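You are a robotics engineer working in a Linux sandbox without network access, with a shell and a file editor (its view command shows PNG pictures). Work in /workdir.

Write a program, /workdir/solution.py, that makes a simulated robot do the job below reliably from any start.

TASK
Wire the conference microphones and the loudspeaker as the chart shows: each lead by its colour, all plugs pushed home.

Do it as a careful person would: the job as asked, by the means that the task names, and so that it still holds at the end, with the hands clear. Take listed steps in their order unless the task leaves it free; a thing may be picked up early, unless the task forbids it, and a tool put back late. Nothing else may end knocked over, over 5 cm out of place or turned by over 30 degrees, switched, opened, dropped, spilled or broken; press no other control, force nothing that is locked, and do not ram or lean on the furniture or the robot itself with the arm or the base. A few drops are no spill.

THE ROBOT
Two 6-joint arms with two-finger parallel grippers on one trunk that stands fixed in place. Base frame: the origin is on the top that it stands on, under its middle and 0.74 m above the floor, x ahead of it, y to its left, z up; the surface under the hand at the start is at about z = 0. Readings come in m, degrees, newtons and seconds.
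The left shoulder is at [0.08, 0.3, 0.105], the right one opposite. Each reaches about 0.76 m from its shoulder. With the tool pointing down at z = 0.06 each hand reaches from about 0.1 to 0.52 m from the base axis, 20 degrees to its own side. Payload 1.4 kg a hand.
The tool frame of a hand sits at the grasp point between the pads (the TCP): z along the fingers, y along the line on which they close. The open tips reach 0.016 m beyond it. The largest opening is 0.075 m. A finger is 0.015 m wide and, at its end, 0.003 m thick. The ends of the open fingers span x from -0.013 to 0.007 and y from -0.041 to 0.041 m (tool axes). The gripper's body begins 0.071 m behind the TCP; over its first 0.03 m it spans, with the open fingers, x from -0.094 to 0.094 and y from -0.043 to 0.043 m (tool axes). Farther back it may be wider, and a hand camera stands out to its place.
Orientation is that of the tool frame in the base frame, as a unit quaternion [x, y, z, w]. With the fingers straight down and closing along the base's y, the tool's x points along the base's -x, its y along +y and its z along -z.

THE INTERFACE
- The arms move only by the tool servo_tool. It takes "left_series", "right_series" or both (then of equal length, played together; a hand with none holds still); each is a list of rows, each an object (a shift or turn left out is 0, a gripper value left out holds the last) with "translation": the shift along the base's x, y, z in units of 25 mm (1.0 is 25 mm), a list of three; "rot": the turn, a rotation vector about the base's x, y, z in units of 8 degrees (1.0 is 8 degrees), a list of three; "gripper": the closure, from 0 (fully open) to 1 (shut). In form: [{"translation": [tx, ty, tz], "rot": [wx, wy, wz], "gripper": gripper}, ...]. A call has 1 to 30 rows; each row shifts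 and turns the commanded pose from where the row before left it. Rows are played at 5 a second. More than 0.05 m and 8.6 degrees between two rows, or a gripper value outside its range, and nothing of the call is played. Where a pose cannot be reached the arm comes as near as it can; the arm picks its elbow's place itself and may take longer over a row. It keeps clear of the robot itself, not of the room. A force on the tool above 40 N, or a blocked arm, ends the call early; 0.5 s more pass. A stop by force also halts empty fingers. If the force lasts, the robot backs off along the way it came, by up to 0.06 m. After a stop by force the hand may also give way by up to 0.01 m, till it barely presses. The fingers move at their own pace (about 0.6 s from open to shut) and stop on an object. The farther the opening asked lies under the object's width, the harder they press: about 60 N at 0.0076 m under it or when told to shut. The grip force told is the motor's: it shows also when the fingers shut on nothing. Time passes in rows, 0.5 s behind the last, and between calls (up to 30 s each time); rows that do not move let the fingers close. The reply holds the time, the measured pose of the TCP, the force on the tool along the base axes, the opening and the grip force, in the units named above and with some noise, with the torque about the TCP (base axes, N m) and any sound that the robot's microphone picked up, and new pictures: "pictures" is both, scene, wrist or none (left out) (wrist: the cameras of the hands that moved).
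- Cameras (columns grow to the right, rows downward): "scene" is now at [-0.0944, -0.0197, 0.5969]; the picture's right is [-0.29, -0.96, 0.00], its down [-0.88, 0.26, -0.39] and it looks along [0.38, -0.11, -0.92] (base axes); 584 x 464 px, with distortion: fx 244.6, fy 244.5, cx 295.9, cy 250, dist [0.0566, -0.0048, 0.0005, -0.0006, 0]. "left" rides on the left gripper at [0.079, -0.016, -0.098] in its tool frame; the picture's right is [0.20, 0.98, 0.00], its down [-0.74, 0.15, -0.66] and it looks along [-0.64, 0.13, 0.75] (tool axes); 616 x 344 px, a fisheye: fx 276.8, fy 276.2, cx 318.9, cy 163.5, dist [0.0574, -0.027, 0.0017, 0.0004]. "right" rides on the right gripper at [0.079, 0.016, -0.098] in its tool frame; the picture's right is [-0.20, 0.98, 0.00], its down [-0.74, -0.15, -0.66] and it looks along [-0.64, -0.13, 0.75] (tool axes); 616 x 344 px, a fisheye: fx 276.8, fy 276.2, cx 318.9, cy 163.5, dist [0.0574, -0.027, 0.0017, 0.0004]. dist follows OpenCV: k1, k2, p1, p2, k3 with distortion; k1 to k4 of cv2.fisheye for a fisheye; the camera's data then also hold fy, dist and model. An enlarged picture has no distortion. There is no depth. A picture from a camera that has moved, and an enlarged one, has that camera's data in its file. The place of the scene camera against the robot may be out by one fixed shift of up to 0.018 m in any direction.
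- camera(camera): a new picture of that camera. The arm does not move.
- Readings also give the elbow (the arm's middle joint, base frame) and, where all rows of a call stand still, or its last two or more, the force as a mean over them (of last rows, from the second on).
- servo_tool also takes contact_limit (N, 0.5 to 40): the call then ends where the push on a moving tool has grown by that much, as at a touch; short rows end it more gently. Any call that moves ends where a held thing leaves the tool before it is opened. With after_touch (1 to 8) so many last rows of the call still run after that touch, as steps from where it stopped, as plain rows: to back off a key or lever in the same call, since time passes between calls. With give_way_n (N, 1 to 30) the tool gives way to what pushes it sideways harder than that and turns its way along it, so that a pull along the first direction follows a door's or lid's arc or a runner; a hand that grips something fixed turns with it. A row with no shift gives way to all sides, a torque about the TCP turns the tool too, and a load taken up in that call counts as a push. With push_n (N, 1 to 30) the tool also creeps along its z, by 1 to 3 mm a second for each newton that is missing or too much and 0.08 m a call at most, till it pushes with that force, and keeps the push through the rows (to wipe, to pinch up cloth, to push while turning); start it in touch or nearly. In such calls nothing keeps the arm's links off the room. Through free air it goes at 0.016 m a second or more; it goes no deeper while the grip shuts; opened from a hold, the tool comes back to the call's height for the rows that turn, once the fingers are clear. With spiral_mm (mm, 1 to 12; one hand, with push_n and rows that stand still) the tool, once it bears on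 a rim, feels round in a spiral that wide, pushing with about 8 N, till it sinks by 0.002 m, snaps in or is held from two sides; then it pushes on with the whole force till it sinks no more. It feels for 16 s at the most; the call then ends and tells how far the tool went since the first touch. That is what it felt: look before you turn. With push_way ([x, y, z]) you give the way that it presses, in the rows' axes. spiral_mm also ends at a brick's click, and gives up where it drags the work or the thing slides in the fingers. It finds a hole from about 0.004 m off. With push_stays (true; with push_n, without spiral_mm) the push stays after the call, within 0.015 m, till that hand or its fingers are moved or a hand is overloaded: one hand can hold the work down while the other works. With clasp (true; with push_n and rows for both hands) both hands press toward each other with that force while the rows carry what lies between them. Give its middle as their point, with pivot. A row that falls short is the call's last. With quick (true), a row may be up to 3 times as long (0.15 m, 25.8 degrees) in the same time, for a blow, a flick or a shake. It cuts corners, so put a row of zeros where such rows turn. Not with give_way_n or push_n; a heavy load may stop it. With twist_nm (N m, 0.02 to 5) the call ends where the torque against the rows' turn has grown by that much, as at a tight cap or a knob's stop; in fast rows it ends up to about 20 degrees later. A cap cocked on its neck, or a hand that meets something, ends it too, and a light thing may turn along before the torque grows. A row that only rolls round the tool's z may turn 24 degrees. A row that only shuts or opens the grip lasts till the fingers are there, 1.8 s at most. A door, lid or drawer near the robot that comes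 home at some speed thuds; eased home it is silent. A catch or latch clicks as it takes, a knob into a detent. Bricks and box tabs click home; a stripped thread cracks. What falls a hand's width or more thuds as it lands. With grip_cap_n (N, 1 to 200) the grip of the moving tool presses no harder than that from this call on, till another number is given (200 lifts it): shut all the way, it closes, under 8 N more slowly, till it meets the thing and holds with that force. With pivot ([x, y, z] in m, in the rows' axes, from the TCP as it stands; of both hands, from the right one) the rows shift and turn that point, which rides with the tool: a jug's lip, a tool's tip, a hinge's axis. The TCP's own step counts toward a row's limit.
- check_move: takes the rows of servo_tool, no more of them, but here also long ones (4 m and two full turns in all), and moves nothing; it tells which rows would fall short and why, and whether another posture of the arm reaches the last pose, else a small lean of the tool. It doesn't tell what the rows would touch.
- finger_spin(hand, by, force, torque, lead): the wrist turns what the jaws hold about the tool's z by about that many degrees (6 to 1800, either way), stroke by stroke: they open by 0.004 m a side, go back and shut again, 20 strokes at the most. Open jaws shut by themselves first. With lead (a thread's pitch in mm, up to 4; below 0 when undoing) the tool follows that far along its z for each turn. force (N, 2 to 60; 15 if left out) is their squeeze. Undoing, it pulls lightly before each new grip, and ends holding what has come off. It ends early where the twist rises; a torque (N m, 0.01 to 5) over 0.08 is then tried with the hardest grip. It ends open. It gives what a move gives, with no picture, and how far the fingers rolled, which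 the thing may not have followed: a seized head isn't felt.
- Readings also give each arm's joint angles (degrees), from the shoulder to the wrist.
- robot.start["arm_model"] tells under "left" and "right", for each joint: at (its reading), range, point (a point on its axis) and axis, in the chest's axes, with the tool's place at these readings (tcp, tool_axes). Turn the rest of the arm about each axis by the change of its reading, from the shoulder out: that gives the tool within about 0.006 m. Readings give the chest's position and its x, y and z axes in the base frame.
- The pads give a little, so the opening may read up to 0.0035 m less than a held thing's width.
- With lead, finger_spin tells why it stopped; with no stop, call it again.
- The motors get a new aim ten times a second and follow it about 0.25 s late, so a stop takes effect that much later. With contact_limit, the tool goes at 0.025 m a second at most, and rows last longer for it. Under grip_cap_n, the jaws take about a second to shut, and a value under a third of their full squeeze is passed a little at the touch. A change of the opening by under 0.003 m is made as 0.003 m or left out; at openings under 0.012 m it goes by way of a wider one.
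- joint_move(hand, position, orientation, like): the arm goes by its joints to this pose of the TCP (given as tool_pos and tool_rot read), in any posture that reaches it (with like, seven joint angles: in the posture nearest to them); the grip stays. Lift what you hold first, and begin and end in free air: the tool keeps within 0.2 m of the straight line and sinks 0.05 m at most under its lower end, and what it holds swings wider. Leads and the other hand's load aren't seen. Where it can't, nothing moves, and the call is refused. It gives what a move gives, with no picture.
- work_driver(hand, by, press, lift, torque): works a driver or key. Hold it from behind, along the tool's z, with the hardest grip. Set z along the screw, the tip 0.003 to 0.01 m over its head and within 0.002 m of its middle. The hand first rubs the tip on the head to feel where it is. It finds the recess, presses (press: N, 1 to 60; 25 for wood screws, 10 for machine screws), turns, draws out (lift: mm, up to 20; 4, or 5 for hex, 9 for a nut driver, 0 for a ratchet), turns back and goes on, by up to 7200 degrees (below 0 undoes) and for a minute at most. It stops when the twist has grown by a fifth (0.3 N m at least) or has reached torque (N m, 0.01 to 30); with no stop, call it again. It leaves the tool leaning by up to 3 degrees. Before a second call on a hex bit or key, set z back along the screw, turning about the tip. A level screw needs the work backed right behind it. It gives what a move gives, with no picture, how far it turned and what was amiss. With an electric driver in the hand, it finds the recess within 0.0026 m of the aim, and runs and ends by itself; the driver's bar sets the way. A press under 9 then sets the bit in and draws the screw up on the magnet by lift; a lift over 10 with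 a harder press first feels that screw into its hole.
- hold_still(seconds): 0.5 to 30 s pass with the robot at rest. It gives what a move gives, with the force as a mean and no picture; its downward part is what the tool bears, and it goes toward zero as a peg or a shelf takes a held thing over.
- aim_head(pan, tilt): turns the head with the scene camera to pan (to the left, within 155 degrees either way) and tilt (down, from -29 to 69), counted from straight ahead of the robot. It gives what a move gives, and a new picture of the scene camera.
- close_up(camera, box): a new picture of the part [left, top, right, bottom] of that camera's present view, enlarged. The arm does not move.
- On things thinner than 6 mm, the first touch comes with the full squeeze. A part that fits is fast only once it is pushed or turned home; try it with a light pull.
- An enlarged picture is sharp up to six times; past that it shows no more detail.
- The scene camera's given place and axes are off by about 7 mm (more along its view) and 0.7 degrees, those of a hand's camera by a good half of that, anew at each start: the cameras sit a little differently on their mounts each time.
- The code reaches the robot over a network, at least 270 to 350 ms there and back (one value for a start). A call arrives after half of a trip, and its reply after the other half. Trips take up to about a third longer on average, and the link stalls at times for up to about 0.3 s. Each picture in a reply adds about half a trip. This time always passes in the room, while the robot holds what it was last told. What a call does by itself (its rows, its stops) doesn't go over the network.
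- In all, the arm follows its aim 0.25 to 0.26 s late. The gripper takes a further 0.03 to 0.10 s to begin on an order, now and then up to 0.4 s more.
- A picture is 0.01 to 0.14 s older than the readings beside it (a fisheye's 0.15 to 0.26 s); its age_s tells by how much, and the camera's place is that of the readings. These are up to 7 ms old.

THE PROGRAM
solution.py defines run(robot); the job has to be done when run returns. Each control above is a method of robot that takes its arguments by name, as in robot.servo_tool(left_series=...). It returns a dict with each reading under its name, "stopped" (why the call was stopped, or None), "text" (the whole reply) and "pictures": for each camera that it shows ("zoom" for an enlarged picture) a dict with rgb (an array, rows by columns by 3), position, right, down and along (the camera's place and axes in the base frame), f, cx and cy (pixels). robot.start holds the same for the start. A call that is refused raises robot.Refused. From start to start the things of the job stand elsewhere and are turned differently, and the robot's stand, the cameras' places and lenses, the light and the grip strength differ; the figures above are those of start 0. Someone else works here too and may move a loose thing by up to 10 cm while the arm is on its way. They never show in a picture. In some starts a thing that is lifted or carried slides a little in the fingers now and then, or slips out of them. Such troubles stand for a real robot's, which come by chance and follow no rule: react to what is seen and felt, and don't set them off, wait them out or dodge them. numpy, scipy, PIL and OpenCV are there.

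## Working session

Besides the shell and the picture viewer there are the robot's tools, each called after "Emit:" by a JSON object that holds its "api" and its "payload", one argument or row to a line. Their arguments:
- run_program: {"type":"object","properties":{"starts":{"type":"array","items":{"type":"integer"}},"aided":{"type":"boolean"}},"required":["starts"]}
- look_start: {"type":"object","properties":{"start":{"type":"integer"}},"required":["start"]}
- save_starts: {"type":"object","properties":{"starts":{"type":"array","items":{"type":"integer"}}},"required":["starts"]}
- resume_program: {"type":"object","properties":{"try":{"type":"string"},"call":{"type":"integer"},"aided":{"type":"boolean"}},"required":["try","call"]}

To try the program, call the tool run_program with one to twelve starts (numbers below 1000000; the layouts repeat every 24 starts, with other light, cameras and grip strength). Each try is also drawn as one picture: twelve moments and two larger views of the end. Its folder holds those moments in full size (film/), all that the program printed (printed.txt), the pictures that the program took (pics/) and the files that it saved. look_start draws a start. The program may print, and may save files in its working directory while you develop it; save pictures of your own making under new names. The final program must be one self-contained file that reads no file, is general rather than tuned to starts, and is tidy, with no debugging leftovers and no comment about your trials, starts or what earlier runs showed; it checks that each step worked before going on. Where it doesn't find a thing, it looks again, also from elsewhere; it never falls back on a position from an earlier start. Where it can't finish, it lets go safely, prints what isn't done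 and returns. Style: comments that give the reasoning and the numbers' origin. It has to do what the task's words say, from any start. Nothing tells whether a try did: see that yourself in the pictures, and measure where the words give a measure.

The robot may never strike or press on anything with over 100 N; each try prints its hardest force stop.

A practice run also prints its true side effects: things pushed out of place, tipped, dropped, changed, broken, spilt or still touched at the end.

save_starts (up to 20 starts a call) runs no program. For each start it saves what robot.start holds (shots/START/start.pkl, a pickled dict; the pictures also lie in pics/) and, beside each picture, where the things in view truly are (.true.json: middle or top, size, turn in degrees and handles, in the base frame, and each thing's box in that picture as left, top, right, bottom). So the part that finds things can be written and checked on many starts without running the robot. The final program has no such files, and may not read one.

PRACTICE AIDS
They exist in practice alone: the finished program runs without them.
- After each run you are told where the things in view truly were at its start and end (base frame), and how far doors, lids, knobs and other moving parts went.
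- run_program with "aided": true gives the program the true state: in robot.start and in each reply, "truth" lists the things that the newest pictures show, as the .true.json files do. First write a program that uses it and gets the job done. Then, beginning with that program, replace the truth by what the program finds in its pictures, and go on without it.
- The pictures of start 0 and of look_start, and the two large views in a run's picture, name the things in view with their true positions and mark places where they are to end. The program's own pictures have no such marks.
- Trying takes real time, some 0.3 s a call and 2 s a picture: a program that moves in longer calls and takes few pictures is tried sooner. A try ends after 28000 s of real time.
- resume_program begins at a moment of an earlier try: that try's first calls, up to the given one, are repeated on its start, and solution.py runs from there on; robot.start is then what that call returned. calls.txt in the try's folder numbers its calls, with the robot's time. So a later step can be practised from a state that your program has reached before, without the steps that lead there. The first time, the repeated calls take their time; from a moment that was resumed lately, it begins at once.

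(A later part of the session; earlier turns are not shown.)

```bash
cd /workdir && wc -l src/*.py && cat src/00_head.py src/10_arm.py src/20_rig.py
```

```text
   130 src/00_head.py
   145 src/10_arm.py
   168 src/20_rig.py
   100 src/30_view.py
   302 src/40_fit.py
   139 src/50_units.py
    56 src/55_chart.py
   120 src/60_bench.py
   406 src/70_plan.py
   113 src/80_sight.py
   266 src/85_hands.py
   135 src/87_plugging.py
   194 src/90_job.py
  2274 total
"""Wire the conference set as its chart shows.

The plugs lie flat on the table and have to go into their sockets nose down, their wide side
running from front to back.  A hand that has picked a plug off the table cannot hold it so without
its wrist meeting the goosenecks.  So each plug is re-gripped in the air:

    1. the hand that will plug it in (the worker) picks it up from above;
    2. the other hand (the helper) takes it by the nose and gives it a quarter turn;
    3. the worker takes it again from behind, by its wide faces;
    4. the worker comes at the socket from the front, pushes the plug home and tests it.

The arms' readings are off by millimetres and degrees, and a socket leaves half a millimetre of
play.  The head camera therefore only says roughly where things are.  Each grip and each insertion
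is steered by the hand's own camera, which sees the fingers and the goal in one picture.

Lengths are in metres, angles in radians, poses are 4 x 4 matrices in the base frame.
"""
import itertools
from collections import Counter
from contextlib import suppress
from copy import copy
from dataclasses import dataclass, replace
from functools import partial

import cv2
import numpy as np
from scipy import ndimage
from scipy.optimize import least_squares
from scipy.sparse.csgraph import dijkstra
from scipy.spatial import ConvexHull, cKDTree
from scipy.spatial.transform import Rotation

MM = 1e-3
DEG = np.pi / 180
X, Y, Z = 0, 1, 2
UP = np.array([0.0, 0.0, 1.0])
HANDS = ("left", "right")
OTHER = {"left": "right", "right": "left"}
RANDOM = np.random.default_rng(0)


class Setback(Exception):
    """A step did not work; the caller tidies up and tries again."""


def persist(step, *arguments, tries=3, recover=lambda: None):
    """Try a step till it works, but only so often."""
    for _ in range(tries - 1):
        with suppress(Setback):
            return step(*arguments)
        recover()
    return step(*arguments)


# ------------------------------------------------------------------------------------------------
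# Poses.  Where it makes sense these take arrays, so that many poses are worked out at once.
# ------------------------------------------------------------------------------------------------

def turn(axis, angle):
    """A turn about the X, Y or Z axis."""
    pose = np.tile(np.eye(4), np.shape(angle) + (1, 1))
    i, j = (axis + 1) % 3, (axis + 2) % 3
    pose[..., i, i] = pose[..., j, j] = np.cos(angle)
    pose[..., j, i] = np.sin(angle)
    pose[..., i, j] = -np.sin(angle)
    return pose


def shift(x=0.0, y=0.0, z=0.0):
    vector = np.stack(np.broadcast_arrays(x, y, z), -1)
    pose = np.tile(np.eye(4), vector.shape[:-1] + (1, 1))
    pose[..., :3, 3] = vector
    return pose


def inverse(pose):
    return np.linalg.inv(pose)


def place(pose, points):
    """Points given in the frame `pose`, in the frame that `pose` is given in."""
    points = np.asarray(points, float)
    if points.ndim == 1:
        return pose[..., :3, :3] @ points + pose[..., :3, 3]
    return points @ np.swapaxes(pose[..., :3, :3], -1, -2) + pose[..., None, :3, 3]


def from_vector(vector):
    """The pose for six numbers: a shift and a rotation vector."""
    pose = shift(*vector[:3])
    pose[:3, :3] = Rotation.from_rotvec(vector[3:]).as_matrix()
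    return pose


def to_vector(pose):
    return np.r_[pose[:3, 3], Rotation.from_matrix(pose[:3, :3]).as_rotvec()]


def gap(pose, other):
    """The distance and the angle between two poses."""
    vector = to_vector(inverse(pose) @ other)
    return length(vector[:3]), length(vector[3:])


def heading(pose):
    """Which way a pose's x axis points, seen from above."""
    return np.arctan2(pose[..., Y, X], pose[..., X, X])


def wrap(angle):
    return (angle + np.pi) % (2 * np.pi) - np.pi


def length(vectors):
    return np.linalg.norm(vectors, axis=-1)


def ramp(value, low, high):
    """0 at `low`, 1 at `high`, level beyond them."""
    return np.clip((value - low) / (high - low), 0, 1)


def choices(*values):
    """All combinations of some values, as one array for each."""
    return np.array(list(itertools.product(*values)), float).T


def grid(xs, ys, zs):
    """All points with these coordinates; a single number adds no dimension."""
    return np.squeeze(np.stack(np.meshgrid(xs, ys, zs, indexing="ij"), -1))
# ------------------------------------------------------------------------------------------------
# The arms' geometry.  Lengths and joint ranges are those of robot.start["arm_model"], restated for
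# six angles: base yaw, shoulder, elbow and wrist pitch, wrist sway, roll about the fingers.
# ------------------------------------------------------------------------------------------------

ARM_BASE = {"left": np.array([0.06, 0.3, 0.105]), "right": np.array([0.06, -0.3, 0.105])}
SHOULDER, UPPER_ARM, FOREARM, WRIST_LINK = 0.02, 0.264, 0.25224, 0.074
FOREARM_BEND = 13.76 * DEG
WRIST_TO_TOOL = turn(Y, np.pi) @ shift(0.044, 0, 0.1663)
JOINT_LOW = np.array([-148, -88, 20, -88, -88, -118]) * DEG  # the elbow is kept short of straight
JOINT_HIGH = np.array([148, 118, 175, 88, 88, 118]) * DEG


def links(hand, q):
    """The frames of the six links, each with its origin on its joint's axis, and of the tool."""
    q = np.moveaxis(q, -1, 0)
    steps = [shift(*ARM_BASE[hand]) @ turn(Z, q[0]),
             shift(x=SHOULDER) @ turn(Y, q[1]),
             shift(z=UPPER_ARM) @ turn(Y, q[2] - FOREARM_BEND),
             shift(z=FOREARM) @ turn(Y, q[3] + FOREARM_BEND - np.pi),
             shift(z=-WRIST_LINK) @ turn(X, q[4]),
             turn(Z, q[5]),
             WRIST_TO_TOOL]
    return list(itertools.accumulate(steps, np.matmul))


def tool_pose(hand, q):
    return links(hand, q)[-1]


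def joints_for(hand, tool):
    """The joint angles for a tool pose, elbow up.  Out of reach, the elbow comes out straight."""
    wrist = tool @ inverse(WRIST_TO_TOOL)
    x, y, z = np.moveaxis(wrist[..., :3, 3] - ARM_BASE[hand], -1, 0)
    yaw = np.arctan2(y, x)
    axes = turn(Z, -yaw) @ wrist
    pitch = np.arctan2(axes[..., X, Z], axes[..., Z, Z])
    sway = np.arcsin(np.clip(-axes[..., Y, Z], -1, 1))
    roll = np.arctan2(axes[..., Y, X], axes[..., Y, Y])
    out = np.hypot(x, y) - SHOULDER + WRIST_LINK * np.sin(pitch)
    up = z + WRIST_LINK * np.cos(pitch)
    cosine = (out ** 2 + up ** 2 - UPPER_ARM ** 2 - FOREARM ** 2) / (2 * UPPER_ARM * FOREARM)
    bend = np.arccos(np.clip(cosine, -1, 1))
    shoulder = np.arctan2(out, up) - np.arctan2(FOREARM * np.sin(bend),
                                                UPPER_ARM + FOREARM * np.cos(bend))
    elbow = bend + FOREARM_BEND
    return np.stack([yaw, shoulder, elbow, wrap(pitch + np.pi - shoulder - elbow), sway, roll], -1)


def joint_room(q):
    """How far the nearest joint is from the end of its range."""
    return np.minimum(q - JOINT_LOW, JOINT_HIGH - q).min(-1)


def nearest_joints(hand, tool):
    """Joint angles for a tool pose; near the end of a joint's range the tool may have to lean."""
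    low, high = JOINT_LOW + 2 * DEG, JOINT_HIGH - 2 * DEG
    result = least_squares(lambda q: to_vector(inverse(tool) @ tool_pose(hand, q))
                           / np.repeat([3 * MM, 15 * DEG], 3),
                           np.clip(joints_for(hand, tool), low, high), bounds=(low, high))
    if length(result.fun) > 1:
        raise Setback(f"the {hand} arm does not reach")
    return result.x


def jacobian(hand, q, point):
    """How a point that rides on the tool shifts (3 rows) and turns (3 rows) with each joint."""
    frames = np.array(links(hand, q)[:6])
    axes = frames[range(6), :3, [Z, Y, Y, Y, X, Z]]
    return np.hstack([np.cross(axes, point - frames[:, :3, 3]), axes]).T


# The arm's bulk as balls (x, y, z, radius in mm) by link: the hand from the robot's description,
# the rest as measured in the head camera's pictures.
ARM_BALLS = {
    0: [(0, 0, 0, 60)],
    1: [(0, 0, z, 48) for z in (60, 130, 200, 264)],
    2: [(-35, 0, 60, 48), (-30, 0, 110, 42), (-20, 0, 160, 40), (-10, 0, 210, 40)],
    3: [(0, 0, 0, 46), (35, 0, -35, 36), (38, 0, -74, 38)],
}
HAND_BALLS = np.array([(-44, 0, -166, 38), (-44, 0, -125, 36), (87, 0, -107, 32), (50, 0, -115, 16),
                       (15, 0, -120, 18), (-85, -20, -72, 20), (-85, 20, -72, 20)]
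                      + [(x, y, -88, 22) for x in (-76, -44, -12) for y in (-25, 25)]) * MM
# A finger is a wedge; y counts outward from its pad.  Its edge on the camera's side runs along the
# tool's z, the other slants back at 45 degrees.
FINGER_BALLS = np.array([(3, 1.5, 14, 2), (-4, 1.5, 14, 2), (2, 2.5, 7, 3), (-9, 2.5, 7, 3),
                         (1, 4, -3, 4.5), (-17, 4, -3, 4.5), (0, 5, -16, 6), (-14, 5, -16, 6),
                         (-28, 5, -16, 6), (-4, 6, -34, 10), (-38, 6, -32, 10), (-8, 9, -56, 14),
                         (-48, 9, -50, 14), (-66, 10, -66, 14)]) * MM
FINGER_CORNERS = np.array([(x, y, z) for xs, ys, z in (((-5, 5), (0, 3), 16),
                                                       ((-80, 7), (0, 24), -71))
                           for x in xs for y in ys]) * MM
NO_LOAD = np.zeros((0, 4))


def fingers(points, opening):
    """Points on one finger, as they lie on each of the two in the tool frame."""
    return [(points[:, :3] + [0, opening / 2, 0]) * [1, side, 1] for side in (1, -1)]


def hand_balls(opening, load=NO_LOAD):
    """The centres (in the tool frame) and radii of the balls for a hand and what it holds."""
    balls = np.vstack([HAND_BALLS, load] + [np.c_[finger, FINGER_BALLS[:, 3]]
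                                            for finger in fingers(FINGER_BALLS, opening)])
    return balls[:, :3], balls[:, 3]


def arm_balls(hand, q, opening, load=NO_LOAD):
    """The same for a whole arm, in the base frame."""
    frames = links(hand, q)
    groups = [(frames[link], np.array(balls)[:, :3] * MM, np.array(balls)[:, 3] * MM)
              for link, balls in ARM_BALLS.items()] + [(frames[-1], *hand_balls(opening, load))]
    return (np.concatenate([place(frame, centres) for frame, centres, _ in groups], -2),
            np.concatenate([radii for _, _, radii in groups]))


def line_distance(points, start, end):
    """How far points lie from the stretch between two others."""
    start, way = start[..., None, :], (end - start)[..., None, :]
    share = np.clip(((points - start) * way).sum(-1) / (way ** 2).sum(-1), 0, 1)
    return length(points - start - share[..., None] * way)


def line_clearance(tool, start, end):
    """How far a gripper's body and its camera keep from the stretch between two points."""
    return (line_distance(place(tool, HAND_BALLS[:, :3]), start, end) - HAND_BALLS[:, 3]).min(-1)


def foot_clearance(hand, tool):
    """The robot keeps a hand 0.075 m from the axis of its own arm's foot."""
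    return line_clearance(tool, ARM_BASE[hand] * [1, 1, 0], ARM_BASE[hand]) - 0.075


def ball_clearance(balls, others):
    """The narrowest gap between two sets of balls."""
    (a, a_radii), (b, b_radii) = balls, others
    square = ((a ** 2).sum(-1)[..., :, None] + (b ** 2).sum(-1)[..., None, :]
              - 2 * a @ np.swapaxes(b, -1, -2))
    return (np.sqrt(np.abs(square)) - a_radii[..., :, None] - b_radii[..., None, :]).min((-1, -2))


def box_distance(points, pose, half):
    """How far points lie outside a box (below 0: inside)."""
    beyond = np.abs(place(inverse(pose), points)) - half
    return length(np.maximum(beyond, 0)) + np.minimum(beyond.max(-1), 0)
# ------------------------------------------------------------------------------------------------
# Driving the arms
# ------------------------------------------------------------------------------------------------

FULL_OPENING = 0.075
ROW_SHIFT, ROW_TURN = 0.025, 8 * DEG  # the units of servo_tool's rows
LONGEST_ROW = (0.048, 8.4 * DEG)
# Measured on the arms: a sliding joint trails its command by this much, through friction ...
JOINT_LAG = np.array([0.45, 1.35, 1.05, 1.05, 1.25, 0.75]) * DEG
# ... and a blocked one presses with this many N m for each radian that the command lies ahead.
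JOINT_STIFFNESS = np.array([80, 80, 80, 10, 10, 10])


class Rig:
    """The robot with its latest readings, and the joint angles that each arm was last told."""

    def __init__(self, robot):
        self.robot = robot
        self.reading = robot.start
        self.cameras = dict(robot.start["pictures"])
        self.told = {hand: self.joints(hand) for hand in HANDS}
        self.snaps = 0  # how many have been heard
        self.lag = dict.fromkeys(HANDS, JOINT_LAG)
        self.load = {hand: NO_LOAD for hand in HANDS}  # balls in the tool frame
        self.mount = {hand: inverse(self.tool(hand)) @ View(self.cameras[hand]).pose
                      for hand in HANDS}  # the hand cameras' poses in their tool frames

    def call(self, control, **arguments):
        try:
            reply = getattr(self.robot, control)(**arguments)
        except self.robot.Refused as refusal:
            raise Setback(f"{control} was refused: {refusal}") from refusal
        if "left_tool_pos" in reply:
            self.reading = reply
        self.cameras.update(reply["pictures"])
        self.snaps += any(sound in str(reply.get("heard")) for sound in ("snap", "click"))
        return reply

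    def tool(self, hand):
        pose = shift(*self.reading[hand + "_tool_pos"])
        pose[:3, :3] = Rotation.from_quat(self.reading[hand + "_tool_rot"]).as_matrix()
        return pose

    def joints(self, hand):
        """Worked out from the tool's pose, which is read more finely than the angles are."""
        return joints_for(hand, self.tool(hand))

    def opening(self, hand):
        return self.reading[hand + "_opening"]

    def touches(self, hand):
        """In free air, the joints' friction shows as up to some 8 N."""
        return length(self.reading[hand + "_force"]) > 10

    def balls(self, hand, q=None):
        """An arm's bulk with what it holds, as it stands or at other joint angles."""
        q = self.joints(hand) if q is None else q
        return arm_balls(hand, q, self.opening(hand), self.load[hand])

    def finger_solids(self, hand, tool=None):
        tool = self.tool(hand) if tool is None else tool
        return [place(tool, finger) for finger in fingers(FINGER_CORNERS, self.opening(hand))]

    def rows(self, hand, commands):
        """servo_tool's rows for joint angles: one for each, or more where it would be too long."""
        poses = [tool_pose(hand, self.told[hand])]
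        for q in np.clip(commands, JOINT_LOW, JOINT_HIGH):
            for count in itertools.count(2):
                steps = tool_pose(hand, np.linspace(self.told[hand], q, count))
                if np.all(np.array([gap(a, b) for a, b in zip(steps, steps[1:])]) < LONGEST_ROW):
                    break
            poses += list(steps[1:])
            self.told[hand] = q
        return [{"translation": ((b - a)[:3, 3] / ROW_SHIFT).tolist(),
                 "rot": (to_vector(b @ inverse(a))[3:] / ROW_TURN).tolist()}
                for a, b in zip(poses, poses[1:])]

    def play(self, commands, opening=None):
        """Send joint angles (by hand).  An arm that is cut short is then aimed at where it stands."""
        series = {hand + "_series": self.rows(hand, each) for hand, each in commands.items()}
        count = max(map(len, series.values()))
        for rows in series.values():
            rows += [{"translation": [0, 0, 0]}] * (count - len(rows))
            if opening is not None:
                rows[0]["gripper"] = 1 - opening / FULL_OPENING
        for first in range(0, count, 30):
            reply = self.call("servo_tool", **{name: rows[first:first + 30]
                                               for name, rows in series.items()})
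            trouble = reply["stopped"] or " ".join(name for name in reply if "out of reach" in name)
            if trouble:
                self.told.update((hand, self.joints(hand)) for hand in commands)
                raise Setback(trouble)

    def ways(self, hand, path):
        """Which way (-1, 0, 1) each joint turns in each step of a path."""
        steps = np.diff(np.vstack([self.joints(hand), path]), axis=0)
        return np.where(np.abs(steps) > 0.01 * DEG, np.sign(steps), 0)

    def follow(self, paths, opening=None):
        """Move through free air along paths of joint angles (by hand), a row for each step.

        Each joint's command leads by its lag.  At the end the lead is taken back: the joint stays
        where friction holds it, without creeping on.  What is then still missing corrects the lag,
        and the record of what the arm was told, which drifts as the rows add up.
        """
        ways = {hand: self.ways(hand, path) for hand, path in paths.items()}
        leading = {hand: paths[hand] + ways[hand] * self.lag[hand] for hand in paths}
        self.play({hand: [*q, q[-1], q[-1], paths[hand][-1]] for hand, q in leading.items()}, opening)
        for hand, path in paths.items():
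            missing = (path[-1] - self.joints(hand)) * (not self.touches(hand))
            self.told[hand] = self.told[hand] - 0.4 * np.clip(missing, -2 * DEG, 2 * DEG)
            lag = self.lag[hand] + 0.4 * ways[hand][-1] * np.clip(missing, -0.3 * DEG, 0.3 * DEG)
            self.lag[hand] = np.clip(lag, 0.4 * JOINT_LAG, 1.6 * JOINT_LAG)

    def visit(self, hand, stops, pace=0.03, opening=None):
        """Go from one set of joint angles to the next, without regard to the room."""
        legs = zip([self.joints(hand), *stops], stops)
        self.follow({hand: np.vstack([joint_line(*leg, pace) for leg in legs])}, opening)

    def glide(self, hand, goal, pace=0.012, opening=None):
        """Take the tool straight to a pose, by `pace` metres a row at most."""
        start = self.tool(hand)
        vector = to_vector(inverse(start) @ tool_pose(hand, nearest_joints(hand, goal)))
        count = int(max(length(vector[:3]) / pace, length(vector[3:]) / (5 * DEG))) + 1
        tools = np.array([start @ from_vector(vector * (k + 1) / count) for k in range(count)])
        self.follow({hand: np.clip(joints_for(hand, tools), JOINT_LOW, JOINT_HIGH)}, opening)

    def grip(self, hand, opening):
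        """Open or shut the fingers; gives the opening that they come to."""
        self.play({hand: [self.told[hand]] * 2}, opening)
        return self.opening(hand)

    def stroke(self, hand, tools, point, forces):
        """Move through tool poses, a row for each, while a point on the tool presses with forces."""
        path = joints_for(hand, tools)
        commands = path + self.ways(hand, path) * self.lag[hand]
        commands += [force_lead(hand, q, point, force) for q, force in zip(path, forces)]
        self.play({hand: [*commands, commands[-1], commands[-1]]})

    def press(self, hand, point, force):
        """Press downward with a point on the tool, from wherever it stands.

        The robot takes an arm for blocked once a joint is 14 degrees behind its command, as the
        wrist of a leaning hand soon is.  Pushing a little along the lean takes load off the wrist.
        """
        q = self.joints(hand)
        along = np.outer(np.linspace(0, 0.7, 36), self.tool(hand)[:3, Z] * [1, 1, 0])
        leads = force_lead(hand, q, point, force + length(force) * along)
        goal = q + leads[np.maximum(np.abs(leads).max(1), 11.5 * DEG).argmin()]
        self.play({hand: [(self.told[hand] + goal) / 2, goal, goal]})


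def force_lead(hand, q, point, force):
    """How far the joints' commands must lie ahead for a point (tool frame) to exert a force."""
    return force @ jacobian(hand, q, place(tool_pose(hand, q), point))[:3] / JOINT_STIFFNESS


def tool_distance(q, other):
    """How far apart the tool is in two postures of one arm; the two arms are alike."""
    return length((tool_pose("left", q) - tool_pose("left", other))[..., :3, 3])


def joint_line(start, goal, pace, pace_angle=7 * DEG):
    """Even steps from some joint angles (of one arm or of both) to others, without the first."""
    probe = np.linspace(start, goal, 9)
    distance = tool_distance(probe[1:], probe[:-1]).sum(0).max()
    count = int(max(distance / pace, np.abs(goal - start).max() / pace_angle)) + 1
    return np.linspace(start, goal, count + 1)[1:]
```

```bash
cd /workdir && cat src/85_hands.py
```

```text
# ------------------------------------------------------------------------------------------------
# Handling a plug
# ------------------------------------------------------------------------------------------------

# What the shut jaws read on each part, in mm: across the plug's y, across its z, and how far a
# reading may be from that.  The pads give by about a millimetre.
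FLAT_WIDTHS = {"body": (16.0, 14.1, 1.6), "nose": (10.5, 7.0, 1.6), "boot": (7.0, 7.0, 4.0)}
ROUND_WIDTHS = {"body": (13.5, 13.5, 1.8), "nose": (5.2, 5.2, 1.6), "boot": (7.0, 7.0, 4.0)}


def turned_like(pose, other, angles):
    """A plug's pose, rolled by that one of some angles which brings it nearest to another."""
    options = pose @ turn(X, np.array(angles) * DEG)
    return options[(options[:, :3, :3] * other[:3, :3]).sum((1, 2)).argmax()]


def squared(held, angles):
    """A plug's pose in the tool frame after the jaws have centred it and squared it up."""
    pitch = np.arctan2(-held[Z, X], held[X, X])
    return turned_like(shift(held[X, 3], 0, held[Z, 3]) @ turn(Y, pitch), held, angles)


class Hands:
    def __init__(self, rig, bench):
        self.rig, self.bench = rig, bench
        self.plug = None  # the shape that is being handled
        self.anchor = None  # where its cable is fast, if the other end is in
        self.held = {}  # hand -> the plug's pose in its tool frame
        self.engaged = set()  # the hands whose fingers are round the plug, open or shut
        self.mismatch = dict.fromkeys(HANDS, np.zeros(3))  # how far off a hand finds the other

    # -- moving ----------------------------------------------------------------------------------

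    def fold(self, hand):
        """Lift a hand from where it starts and fold the arm, before anything is known of the room."""
        rig = self.rig
        tool, q = rig.tool(hand), rig.joints(hand)
        out = length(tool[:2, 3] - ARM_BASE[hand][:2])
        rig.visit(hand, [rest_joints(q[0], out, min(tool[Z, 3] + 0.06, 0.3), 12 * DEG),
                         rest_joints(q[0], out, 0.3, 40 * DEG), rest_joints()])

    def calibrate(self, hand):
        """Find how the camera sits on a hand, against one background after another."""
        rig = self.rig
        for pitch, yaw in ((58, 0), (72, 0), (50, 0), (85, 0), (65, 20), (65, -20)):
            rig.visit(hand, [rest_joints(yaw * DEG, 0.24, 0.37, pitch * DEG)], opening=FULL_OPENING)
            backdrop = hand_view(rig, hand, 0.27, 0.07)
            sightings = []
            for opening in (0.04, 0.012):
                opening = rig.grip(hand, opening)
                view = hand_view(rig, hand, 0.27, 0.07)
                sightings.append((view, rig.tool(hand), opening, fingertip_pixels(view, backdrop)))
            rig.grip(hand, FULL_OPENING)
            fix = None if any(s[-1] is None for s in sightings) else fit_mount(sightings)
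            if fix is not None:
                rig.mount[hand] = fix @ rig.mount[hand]
                rig.visit(hand, [rest_joints()])
                return
        raise Setback(f"the {hand} camera does not show its fingertips")

    def tails(self, tools):
        """Where the cable leaves those plugs that are fast, with the hands at some tool poses."""
        tails = [place(tools[hand] @ self.held[hand], TAIL) for hand in tools if hand in self.held]
        return tails if self.anchor is None else [*tails, self.anchor]

    def travel(self, goals, opening=None):
        """Go to joint angles (by hand) on a free way; with a plug, slowly and within its cable."""
        rig = self.rig
        now = {hand: rig.joints(hand) for hand in HANDS}
        carrying = any(hand in self.held for hand in goals)

        def by_hand(postures):
            return dict(zip(goals, np.swapaxes(postures, 0, 1)))

        def room(postures):
            q = now | by_hand(postures)
            balls = {hand: rig.balls(hand, q[hand]) for hand in HANDS}
            tools = {hand: tool_pose(hand, q[hand]) for hand in HANDS}
            tails, gaps = self.tails(tools), [ball_clearance(*balls.values())]
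            for hand in goals:
                gaps += [self.bench.clearance(balls[hand]), foot_clearance(hand, tools[hand])]
                if carrying and len(tails) == 2:  # the cable must not get caught behind the camera
                    gaps += [LEASH + 0.04 - length(np.subtract(*tails)),
                             line_clearance(tools[hand], *tails) + 0.02]
            return np.min(gaps, 0)

        start, goal = (np.array([each[hand] for hand in goals]) for each in (now, goals))
        if np.abs(goal - start).max() > 1.5 * DEG:
            rig.follow(by_hand(plan_route(start, goal, room, 0.015 if carrying else 0.03)), opening)

    def move(self, hand, tool, opening=None):
        self.travel({hand: nearest_joints(hand, tool)}, opening)

    def stand_off(self, hand, tool):
        self.move(hand, tool @ STAND_OFF, LOOK_OPENING)

    def rest(self, hand):
        self.travel({hand: rest_joints()})

    def lay_out(self, hand):
        """Lift a lead clear of all others and lay it out straight; gives where its far end lands."""
        tools, spot = plan_lay_out(self.bench, hand, self.plug)
        self.move(hand, tools[0])
        self.rig.call("hold_still", seconds=2)  # for the lead to stop swinging
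        self.rig.visit(hand, joints_for(hand, tools[1:]), 0.015)
        return spot

    # -- gripping --------------------------------------------------------------------------------

    def look_at_plug(self, hand, guess, reach=0.012, enough=0.7, rolls=(0,)):
        """The plug's fit in a hand's camera, when it may be `reach` from a guess."""
        view, covers = hand_view(self.rig, hand, 0.3 + 5 * reach, 0.15), self.rig.finger_solids(hand)
        fits = [seek_plug(view, self.plug, guess @ turn(X, roll * DEG), covers, reach, enough)
                for roll in rolls]
        fit = max(fits, key=lambda fit: fit.support + 0.02 * (fit is fits[0]))
        if fit.support < 0.4:
            raise Setback(f"the {hand} camera does not show the {self.plug.colour} plug")
        return fit

    def track(self, hand, before):
        """Look again after a short move.

        A poor fit, as with the cable right behind the plug, is mostly wrong in size and thus in
        distance.  That is therefore weighed against what the fit before has said.
        """
        fit = self.look_at_plug(hand, before.pose)
        eye = (self.rig.tool(hand) @ self.rig.mount[hand])[:3, 3]
        ray = fit.pose[:3, 3] - eye
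        doubt = 0.8 * ramp(before.support - fit.support, 0.03, 0.2)
        pose = shift(*doubt * ray * (length(before.pose[:3, 3] - eye) / length(ray) - 1)) @ fit.pose
        if np.any(np.greater(gap(before.pose, pose), (0.03, 40 * DEG))):
            raise Setback(f"the plug has moved away from the {hand} hand")
        return Fit(pose, max(fit.support, before.support - 0.04))

    def close_in(self, hand, seen, hold, opening=NEAR_OPENING):
        """Steer the open jaws round a plug that was `seen` from afar; gives its pose."""
        rig, tips = self.rig, shift(z=FINGERTIP[0, Z])
        self.engaged.add(hand)
        fit = Fit(seen.pose, seen.support - 0.15)
        for back, play in ((0.02, (5 * MM, 0.11 * opening, 6 * MM)), (0, (2 * MM, 3 * MM, 2 * MM))):
            for patience in (0.8, 1, 1.25, 1.5):
                rig.glide(hand, fit.pose @ hold @ shift(z=-back), opening=opening)
                fit = self.track(hand, fit)
                miss = inverse(rig.tool(hand) @ tips) @ fit.pose @ hold @ shift(z=-back) @ tips
                miss = max(*np.abs(miss[:3, 3]) / play, length(to_vector(miss)[3:]) / (6 * DEG))
                if miss < patience:
                    break
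            if miss > 2.2:
                raise Setback(f"the {hand} hand does not get to the plug")
        return fit.pose

    def take(self, hand, pose, part):
        """Shut the jaws on a part of the plug; their opening shows which way round it is."""
        rig = self.rig
        held = inverse(rig.tool(hand)) @ pose
        width = rig.grip(hand, 0.0) / MM
        *widths, leeway = (ROUND_WIDTHS if self.plug.is_round else FLAT_WIDTHS)[part]
        off = np.abs(width - np.array(widths))
        if off.min() > leeway:
            raise Setback(f"the {hand} hand shut on {width:.1f} mm, not on a plug's {part}")
        self.hold(hand, squared(held, [90 * k for k in range(4) if off[k % 2] == off.min()]))

    def hold(self, hand, held):
        self.held[hand] = held
        axis = place(held, grid(np.linspace(-0.03, self.plug.tip - 0.005, 7), 0, 0))
        self.rig.load[hand] = np.c_[axis, np.full(len(axis), PLUG_RADIUS)]

    def check_hold(self, hand, view):
        """Follow a plug that has slid in the jaws: along the pads, or turning between them.

        Its own cable, or a glint, can draw a fit aside, so the pose from the time of the grip is
        kept unless another one fits clearly better.
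        """
        tool, covers = self.rig.tool(hand), self.rig.finger_solids(hand)
        pose = tool @ self.held[hand]
        fit = fit_outline(view, self.plug, pose, (0.01, 0.1, 0.01, 0.01, 0.01, 0.01), 0, covers,
                          axes=tool)
        if fit.support < 0.85:
            pads = tool @ shift(z=0.01)
            turned = pads @ turn(Y, np.array([0, -15, 15, -30, 30]) * DEG) @ inverse(pads) @ pose
            slid = locate(view, self.plug, turned, (2, 0.1, 2, 0.01, 2, 0.01), 0.009, covers, tool)
            if slid.support > max(fit.support + 0.1, 0.6):
                fit = slid
                self.hold(hand, inverse(tool) @ slid.pose)
        if fit.support < 0.3:
            raise Setback(f"the {self.plug.colour} plug is no longer in place in the fingers")

    def let_go(self, hand, opening=NEAR_OPENING):
        """Open the jaws and draw them straight back."""
        rig = self.rig
        if rig.opening(hand) < opening - 10 * MM:
            rig.grip(hand, opening)
        self.held.pop(hand, None)
        self.engaged.discard(hand)
        rig.load[hand] = NO_LOAD
        path = joints_for(hand, rig.tool(hand) @ shift(z=np.linspace(-0.01, -0.06, 6)))
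        with suppress(Setback):  # the way on is planned from wherever the hand gets to
            rig.follow({hand: np.clip(path, JOINT_LOW, JOINT_HIGH)})

    def clear(self, hand):
        if hand in self.engaged:
            self.let_go(hand)
        self.rest(hand)

    def lay_down(self, hand, near):
        rig, other = self.rig, OTHER[hand]
        tool = plan_lay_down(self.bench.beside(rig.balls(other)), hand, self.plug, self.held[hand],
                             near, *self.tails({other: rig.tool(other)}))
        self.move(hand, shift(z=0.03) @ tool)
        rig.glide(hand, tool, 0.005)
        self.let_go(hand)

    def pick(self, pick, plan):
        """Pick up a plug.  If from close by it proves to lie otherwise, `plan` makes a new pick."""
        rig, hand = self.rig, pick.hand
        rolls = (0,) if self.plug.is_round else (0, 90)  # the head camera cannot tell these apart
        for _ in range(3):
            self.stand_off(hand, pick.pose @ pick.grasp)
            seen = self.look_at_plug(hand, pick.pose, 0.035, 0.8, rolls)
            if gap(seen.pose, pick.pose)[1] < 16 * DEG:
                break
            pose = shift(*(pick.pose - seen.pose)[:3, 3]) @ seen.pose
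            pose[Z, 3] -= min(place(pose, self.plug.corners)[:, Z].min(), 0)
            pick = plan(hand, pose)
            if pick.cost == np.inf:
                raise Setback(f"the {hand} hand cannot get at the {self.plug.colour} plug")
        seen = self.close_in(hand, seen, pick.grasp, pick.opening)
        self.take(hand, seen, pick.part)
        if gap(seen, pick.pose)[0] < 0.035:  # else somebody has moved it
            self.bench.correct((seen - pick.pose)[:3, 3] * [0.3, 0.3, 0])
        rig.glide(hand, shift(z=0.05) @ rig.tool(hand))
        return pick.part

    def pass_to(self, taker, part, plan):
        """One hand takes the plug from the other; `plan` gives the meeting for the giver's grasp."""
        rig, giver = self.rig, OTHER[taker]

        def meet():
            meeting = plan(inverse(self.held[giver]))
            if meeting.cost == np.inf:
                raise Setback("the hands cannot meet")
            held = turned_like(self.held[giver], inverse(meeting.grasps[giver]), self.plug.alike)
            self.move(giver, meeting.pose @ inverse(held))
            pose = rig.tool(giver) @ held
            guess = shift(*self.mismatch[taker]) @ pose
            self.stand_off(taker, guess @ meeting.grasps[taker])
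            self.plug.jaws = rig.finger_solids(giver, inverse(held))
            try:
                seen = self.look_at_plug(taker, guess, 0.035)
                seen = self.close_in(taker, seen, meeting.grasps[taker])
            finally:
                self.plug.jaws = ()
            self.take(taker, seen, part)
            error = 0.8 * (seen - pose)[:3, 3]
            self.mismatch = {taker: error, giver: -error}

        def recover():
            self.clear(taker)
            if rig.opening(giver) < 2 * MM:
                raise Setback(f"the {self.plug.colour} plug has slipped out")
            with suppress(Setback):  # a plug that is held by its nose may be hidden by the fingers
                self.check_hold(giver, hand_view(rig, giver, 0.45, 0.15))
            self.bench.vary()

        persist(meet, recover=recover)
        self.let_go(giver)
```

```bash
cd /workdir && cat src/87_plugging.py src/90_job.py
```

```text
# ------------------------------------------------------------------------------------------------
# Plugging in
# ------------------------------------------------------------------------------------------------

# The tip comes down a little behind the hole, leaning so that its front corner is lowest, and is
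# then drawn toward the robot till it drops in.  (Pushed the other way, the leaning hand would wedge
# it against the plate.)  The nose's chamfer takes care of some 2.5 mm to either side.
TOUCH_DOWN = 6.5
# For each try: from how far aside the tip comes (mm), how far aside it feels (mm) and how far the
# plug leans (degrees).  The camera shows a plug's lean in the fingers only to within 6 degrees.
SWEEPS = ((45, 0, 10), (30, 0, 15), (-30, 1.5, 5), (0, -1.5, 15))


class Plugging:
    """One plug's way into a socket.  Places are those of its tip in the socket's frame, in mm."""

    def __init__(self, hands, hand, key):
        self.hands, self.rig, self.plug = hands, hands.rig, hands.plug
        self.hand, self.key = hand, key
        self.unit = replace(hands.bench.units[key[0]])  # as this hand sees it, with its arm's errors
        self.seat = plan_seat(hands.bench, hand, self.plug, key, hands.held[hand])
        self.home = (PLUG_FACE - self.plug.tip) / MM
        self.snaps = None  # those that had been heard before this plug touched its socket

    def tool_for(self, x, y, z, tilt=0):
        return (self.unit.socket(self.key[1]) @ shift(x * MM, y * MM, z * MM) @ turn(Y, tilt * DEG)
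                @ shift(z=-self.home * MM) @ self.seat @ inverse(self.hands.held[self.hand]))

    def point(self):
        return place(self.hands.held[self.hand], [self.plug.tip, 0, 0])

    def tip(self):
        frame = inverse(self.unit.socket(self.key[1])) @ self.rig.tool(self.hand)
        return place(frame, self.point()) / MM

    def look(self, first=False):
        """Where the tip is, from one picture that shows both the plug and the unit."""
        rig, hand, unit = self.rig, self.hand, self.unit
        view = hand_view(rig, hand, 0.45, 0.15)
        self.hands.check_hold(hand, view)
        pose = rig.tool(hand) @ self.hands.held[hand]
        covers = rig.finger_solids(hand) + [place(pose, self.plug.body), place(pose, self.plug.nose)]
        guesses = (guesses_round(view, unit.pose, range(-36, 37, 12), (0, -5, 5)) if first
                   else guesses_round(view, unit.pose, (0, -7, 7)))
        fit = locate(view, unit, guesses, (20, 20, 20, 4, 4, 4), 0.04 if first else 0.015, covers)
        if fit.support < 0.45:
            raise Setback(f"the {hand} camera does not show {unit.name}")
        unit.pose = fit.pose
        return self.tip()

    def stroke(self, *stops):
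        """Move through stops: (row, x, y, z, tilt, newtons toward the back, newtons upward)."""
        rows, *columns = np.array(stops).T
        x, y, z, tilt, *forces = (np.interp(np.arange(rows[-1]) + 1, rows, each) for each in columns)
        self.rig.stroke(self.hand, self.tool_for(x, y, z, tilt), self.point(),
                        np.transpose(forces) @ self.unit.pose[:3, [X, Z]].T)

    def press(self, force):
        self.rig.press(self.hand, self.point(), -force * self.unit.pose[:3, Z])

    def aim(self, aside, tilt):
        """Hover over the socket.  Coming from `aside` wipes a cable that lies there off it."""
        with suppress(Setback):
            self.rig.glide(self.hand, self.tool_for(-4, aside, 15), 0.008)
        self.rig.glide(self.hand, self.tool_for(TOUCH_DOWN, 0, 10, tilt), 0.008)
        for _ in range(5):
            if np.all(np.abs(self.look() - (TOUCH_DOWN, 0, 6)) < (2.5, 1.5, 6)):
                break
            self.rig.glide(self.hand, self.tool_for(TOUCH_DOWN, 0, 5, tilt), 0.008)

    def enter(self, y, tilt):
        """Feel for the hole along a line, and push the plug in till it snaps."""
        self.snaps = self.rig.snaps
        x, _, z = self.tip()
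        with suppress(Setback):
            self.stroke((0, x, y, z, tilt, 0, 0), (4, TOUCH_DOWN, y, -1, tilt, 0, 0),
                        (7, TOUCH_DOWN, y, -2, tilt, 0.5, -3))
        x, aside, z = self.look()
        # Metal on the plate has a friction of nearly 1, so the pull is as strong as the push.
        if z > -2 and x > -1:
            with suppress(Setback):
                self.stroke((0, x, aside, -1, tilt, 0, -3), (6, 0, y, -2, tilt, -1.5, -3),
                            (16, -7, y, -3, tilt, -3.5, -3), (24, -3, y, -5, -tilt / 5, -1, -5))
            x, y, z = self.look()
        if z > -2:
            return
        if z > self.home + 8:
            with suppress(Setback):
                self.stroke((0, x, y, z, -tilt / 5, 0, -5), (8, x, y, self.home + 4, 0, 0, -5))
        persist(self.push_home)

    def push_home(self):
        """Push fits take up to 24 N, and the joints' friction swallows up to 10."""
        for force in range(8, 35, 2):
            if self.rig.snaps == self.snaps:
                self.press(force)

    def is_home(self):
        self.press(0)
        return self.rig.snaps > self.snaps

    def withdraw(self):
        """Pull straight out, more gently than would lift the unit."""
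        x, y, z = self.tip()
        if z < 0:
            self.stroke((0, x, y, z, 0, 0, 2), (10, x, y, 0, 0, 0, 2), (14, x, y, 12, 0, 0, 0))
        else:
            self.rig.glide(self.hand, self.tool_for(x, y, 12), 0.004)

    def lookout(self, side):
        """The tool pose from which the hand first looks at the unit."""
        return self.tool_for(-50, 30 * side, 42)

    def run(self, side):
        """Put the plug in and push it home; its cable is to be kept to one `side` (1: the left)."""
        hands = self.hands
        hands.move(self.hand, self.lookout(side))
        self.look(first=True)
        for aside, y, lean in SWEEPS:
            # A hand that leans by more than 60 degrees has its camera on the table.
            spare = 60 - np.arccos(hands.held[self.hand][Z, X]) / DEG
            tilt = 0 if self.plug.is_round else -min(lean, spare)
            self.aim(aside * side, tilt / 2)
            with suppress(Setback):
                self.enter(y, tilt)
            if self.is_home():
                hands.bench.plugged[self.key] = self.plug.colour
                return hands.let_go(self.hand)
            with suppress(Setback):
                self.withdraw()
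            if self.look()[Z] < -2:  # carrying it off would drag the unit along
                self.press(3)
                hands.let_go(self.hand)
                break
        raise Setback(f"the {self.plug.colour} plug does not snap into {' '.join(self.key)}")
# ------------------------------------------------------------------------------------------------
# The job
# ------------------------------------------------------------------------------------------------

TRIES = 10  # for each lead; after half of them the other leads get their turn first


class Lead:
    """One try at plugging in those ends of a lead that are still loose."""

    def __init__(self, job, colour):
        self.rig, self.bench, self.lookout, self.hands = job.rig, job.bench, job.lookout, job.hands
        self.plug = self.hands.plug = Plug(colour)
        self.sockets = job.sockets(colour)
        self.bench.whim = min(job.tries[colour], 4)
        middle = np.mean([self.bench.socket(key)[:3, 3] for key in self.sockets], 0)
        self.front = np.r_[middle[:2] - 0.12 * self.bench.row[:2, X], PLUG_RADIUS]  # on the table
        self.note_anchor()

    def note_anchor(self):
        self.hands.anchor = next((place(self.bench.socket(key) @ SEATED, TAIL)
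                                  for key in self.sockets if key in self.bench.plugged), None)

    def empty_sockets(self, worker):
        """That nearer the helper comes first: the hands will have to meet within a cable of it."""
        return sorted((key for key in self.sockets if key not in self.bench.plugged),
                      key=lambda key: length(self.bench.socket(key)[:3, 3] - ARM_BASE[OTHER[worker]]))

    def pick_up(self, poses, onward):
        """Pick up one of some plugs; `onward` gives the cost of going on, by hand and part."""
        def plan(hand, pose):
            bench = self.bench.beside(self.rig.balls(OTHER[hand]))
            return plan_pick(bench, hand, self.plug, pose, onward[hand])

        if not poses:
            raise Setback(f"no loose {self.plug.colour} plug is in sight")
        pick = cheapest(plan(hand, pose) for hand in onward for pose in poses)
        if pick.cost == np.inf:
            raise Setback(f"the {self.plug.colour} plug cannot be got at")
        self.lookout.duds.append(pick.pose[:3, 3])
        part = self.hands.pick(pick, plan)
        self.lookout.duds.pop()
        return pick.hand, part

    def fetch(self):
        """Bring a plug into a hand that reaches the sockets, gripped for plugging; gives that hand."""
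        bench, hands, plug = self.bench, self.hands, self.plug
        costs = {hand: bench.whim * RANDOM.random() + sum(plan_plugging(bench, hand, plug, key)[0]
                                                          for key in self.empty_sockets(hand))
                 for hand in HANDS}
        detour = DETOUR + min(costs.values())
        poses = self.lookout.loose_plugs(plug, self.front, 2 if hands.anchor is None else 1)
        hand, part = self.pick_up(poses, {
            hand: {"body": min(costs[hand], detour), "nose": costs[OTHER[hand]] + 1, "boot": detour}
            for hand in HANDS})
        if part == "nose":
            self.hand_over(OTHER[hand])
            return OTHER[hand]
        if part == "boot" or costs[hand] > detour:
            raise Setback(f"the {plug.colour} plug has to be laid down better first")
        self.regrip(hand)
        return hand

    def final_grasp(self, worker):
        return plan_plugging(self.bench, worker, self.plug, self.empty_sockets(worker)[0])[1]

    def meeting(self, worker, vice, roll=0):
        """Where the worker can take a plug for plugging from the helper's grasp, the `vice`."""
        hold = turn(X, roll) @ self.final_grasp(worker)
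        return plan_meeting(self.bench, self.plug, worker, hold, vice, self.hands.anchor, self.front)

    def regrip(self, worker):
        """The worker, who holds a plug by its body, has the helper hold it and takes it anew."""
        hands, final = self.hands, self.final_grasp(worker)
        hands.pass_to(OTHER[worker], "nose", lambda hold: plan_regrip(
            self.bench, self.plug, worker, hold, final, hands.anchor, self.front))
        hands.pass_to(worker, "body", partial(self.meeting, worker))
        hands.rest(OTHER[worker])

    def hand_over(self, worker):
        """The helper, who has picked a plug up by its nose, gives it to the worker.

        If the helper's fingers are in the way of the plug's wide faces, it takes another round.
        """
        hands, helper = self.hands, OTHER[worker]
        if self.meeting(worker, inverse(hands.held[helper])).cost < 4:
            hands.pass_to(worker, "body", partial(self.meeting, worker))
            hands.rest(helper)
        else:
            hands.pass_to(worker, "body", partial(self.meeting, worker, roll=90 * DEG))
            self.regrip(worker)

    def fetch_far_end(self, worker):
        """Bring the other plug into the helper's hand.

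        Left loose, it would be dragged up against the units, where no hand gets at it.
        """
        hands, helper = self.hands, OTHER[worker]
        hands.clear(helper)
        hands.check_hold(worker, hand_view(self.rig, worker, 0.45, 0.15))
        spot = hands.lay_out(worker)
        self.pick_up(self.lookout.loose_plugs(self.plug, spot, 1, further=0), {helper: {"nose": 0}})

    def carry_both(self, plugging):
        worker, helper = plugging.hand, OTHER[plugging.hand]
        waiting = plan_waiting(self.bench, helper, self.hands.held[helper], plugging.key,
                               plugging.tool_for(0, 0, 0))
        self.hands.travel({worker: nearest_joints(worker, plugging.lookout(0)),
                           helper: nearest_joints(helper, waiting)})

    def plug_last(self, worker):
        key, = self.empty_sockets(worker)
        away = (self.bench.socket(key)[:3, 3] - self.hands.anchor) @ self.bench.row[:3, Y]
        Plugging(self.hands, worker, key).run(np.sign(away))

    def connect(self):
        worker = self.fetch()
        if self.hands.anchor is None:
            persist(self.fetch_far_end, worker, tries=5, recover=self.bench.vary)
            plugging = Plugging(self.hands, worker, self.empty_sockets(worker)[0])
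            persist(self.carry_both, plugging, recover=self.bench.vary)
            plugging.run(0)
            self.note_anchor()
            persist(self.hands.rest, worker)
            self.hand_over(worker)
        self.plug_last(worker)

    def tidy_up(self):
        """Lay down what is still held, and fold the arms."""
        rig, hands = self.rig, self.hands
        holding = [hand for hand in hands.held if rig.opening(hand) > 2 * MM]
        if gap(rig.tool("left"), rig.tool("right"))[0] < 0.07:  # both hold the same plug
            holding = holding[:1]
        for hand in sorted(HANDS, key=lambda hand: hand in holding):
            if hand in holding:
                with suppress(Setback):
                    hands.lay_down(hand, self.front)
            hands.clear(hand)


class Job:
    def __init__(self, robot):
        self.rig, self.bench = Rig(robot), Bench()
        self.lookout, self.hands = Lookout(self.rig, self.bench), Hands(self.rig, self.bench)
        self.wiring = {}  # (unit, socket) -> colour
        self.tries = Counter()  # by colour

    def prepare(self):
        for hand in HANDS:
            persist(self.hands.fold, hand)
        for hand in HANDS:
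            persist(self.hands.calibrate, hand)
        persist(self.lookout.find_units)
        self.wiring = persist(self.lookout.read_chart)

    def sockets(self, colour):
        return [key for key in self.wiring if self.wiring[key] == colour]

    def missing(self):
        return [key for key in self.wiring if key not in self.bench.plugged]

    def rank(self, colour):
        """The middle leads come first, which clears the table where the hands meet."""
        return (self.tries[colour] // (TRIES // 2),
                sum(length(self.bench.socket(key)[:2, 3] - BETWEEN_ARMS)
                    for key in self.sockets(colour)))

    def work(self):
        while True:
            for unit in self.bench.units.values():
                self.lookout.review(unit)
            colour = min((self.wiring[key] for key in self.missing()), key=self.rank, default=None)
            if colour is None or self.tries[colour] == TRIES:
                return
            lead = Lead(self, colour)
            try:
                lead.connect()
            except Setback as setback:
                print(f"Setback with the {colour} lead: {setback}")
            self.tries[colour] += 1
            persist(lead.tidy_up)


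def run(robot):
    job = Job(robot)
    try:
        job.prepare()
        job.work()
    except Setback as setback:
        print(f"Cannot go on: {setback}")
    if not job.wiring:
        print("Not done: no lead is plugged in")
    for key in job.missing():
        print(f"Not done: the {job.wiring[key]} lead is not in {' '.join(key)}")
```

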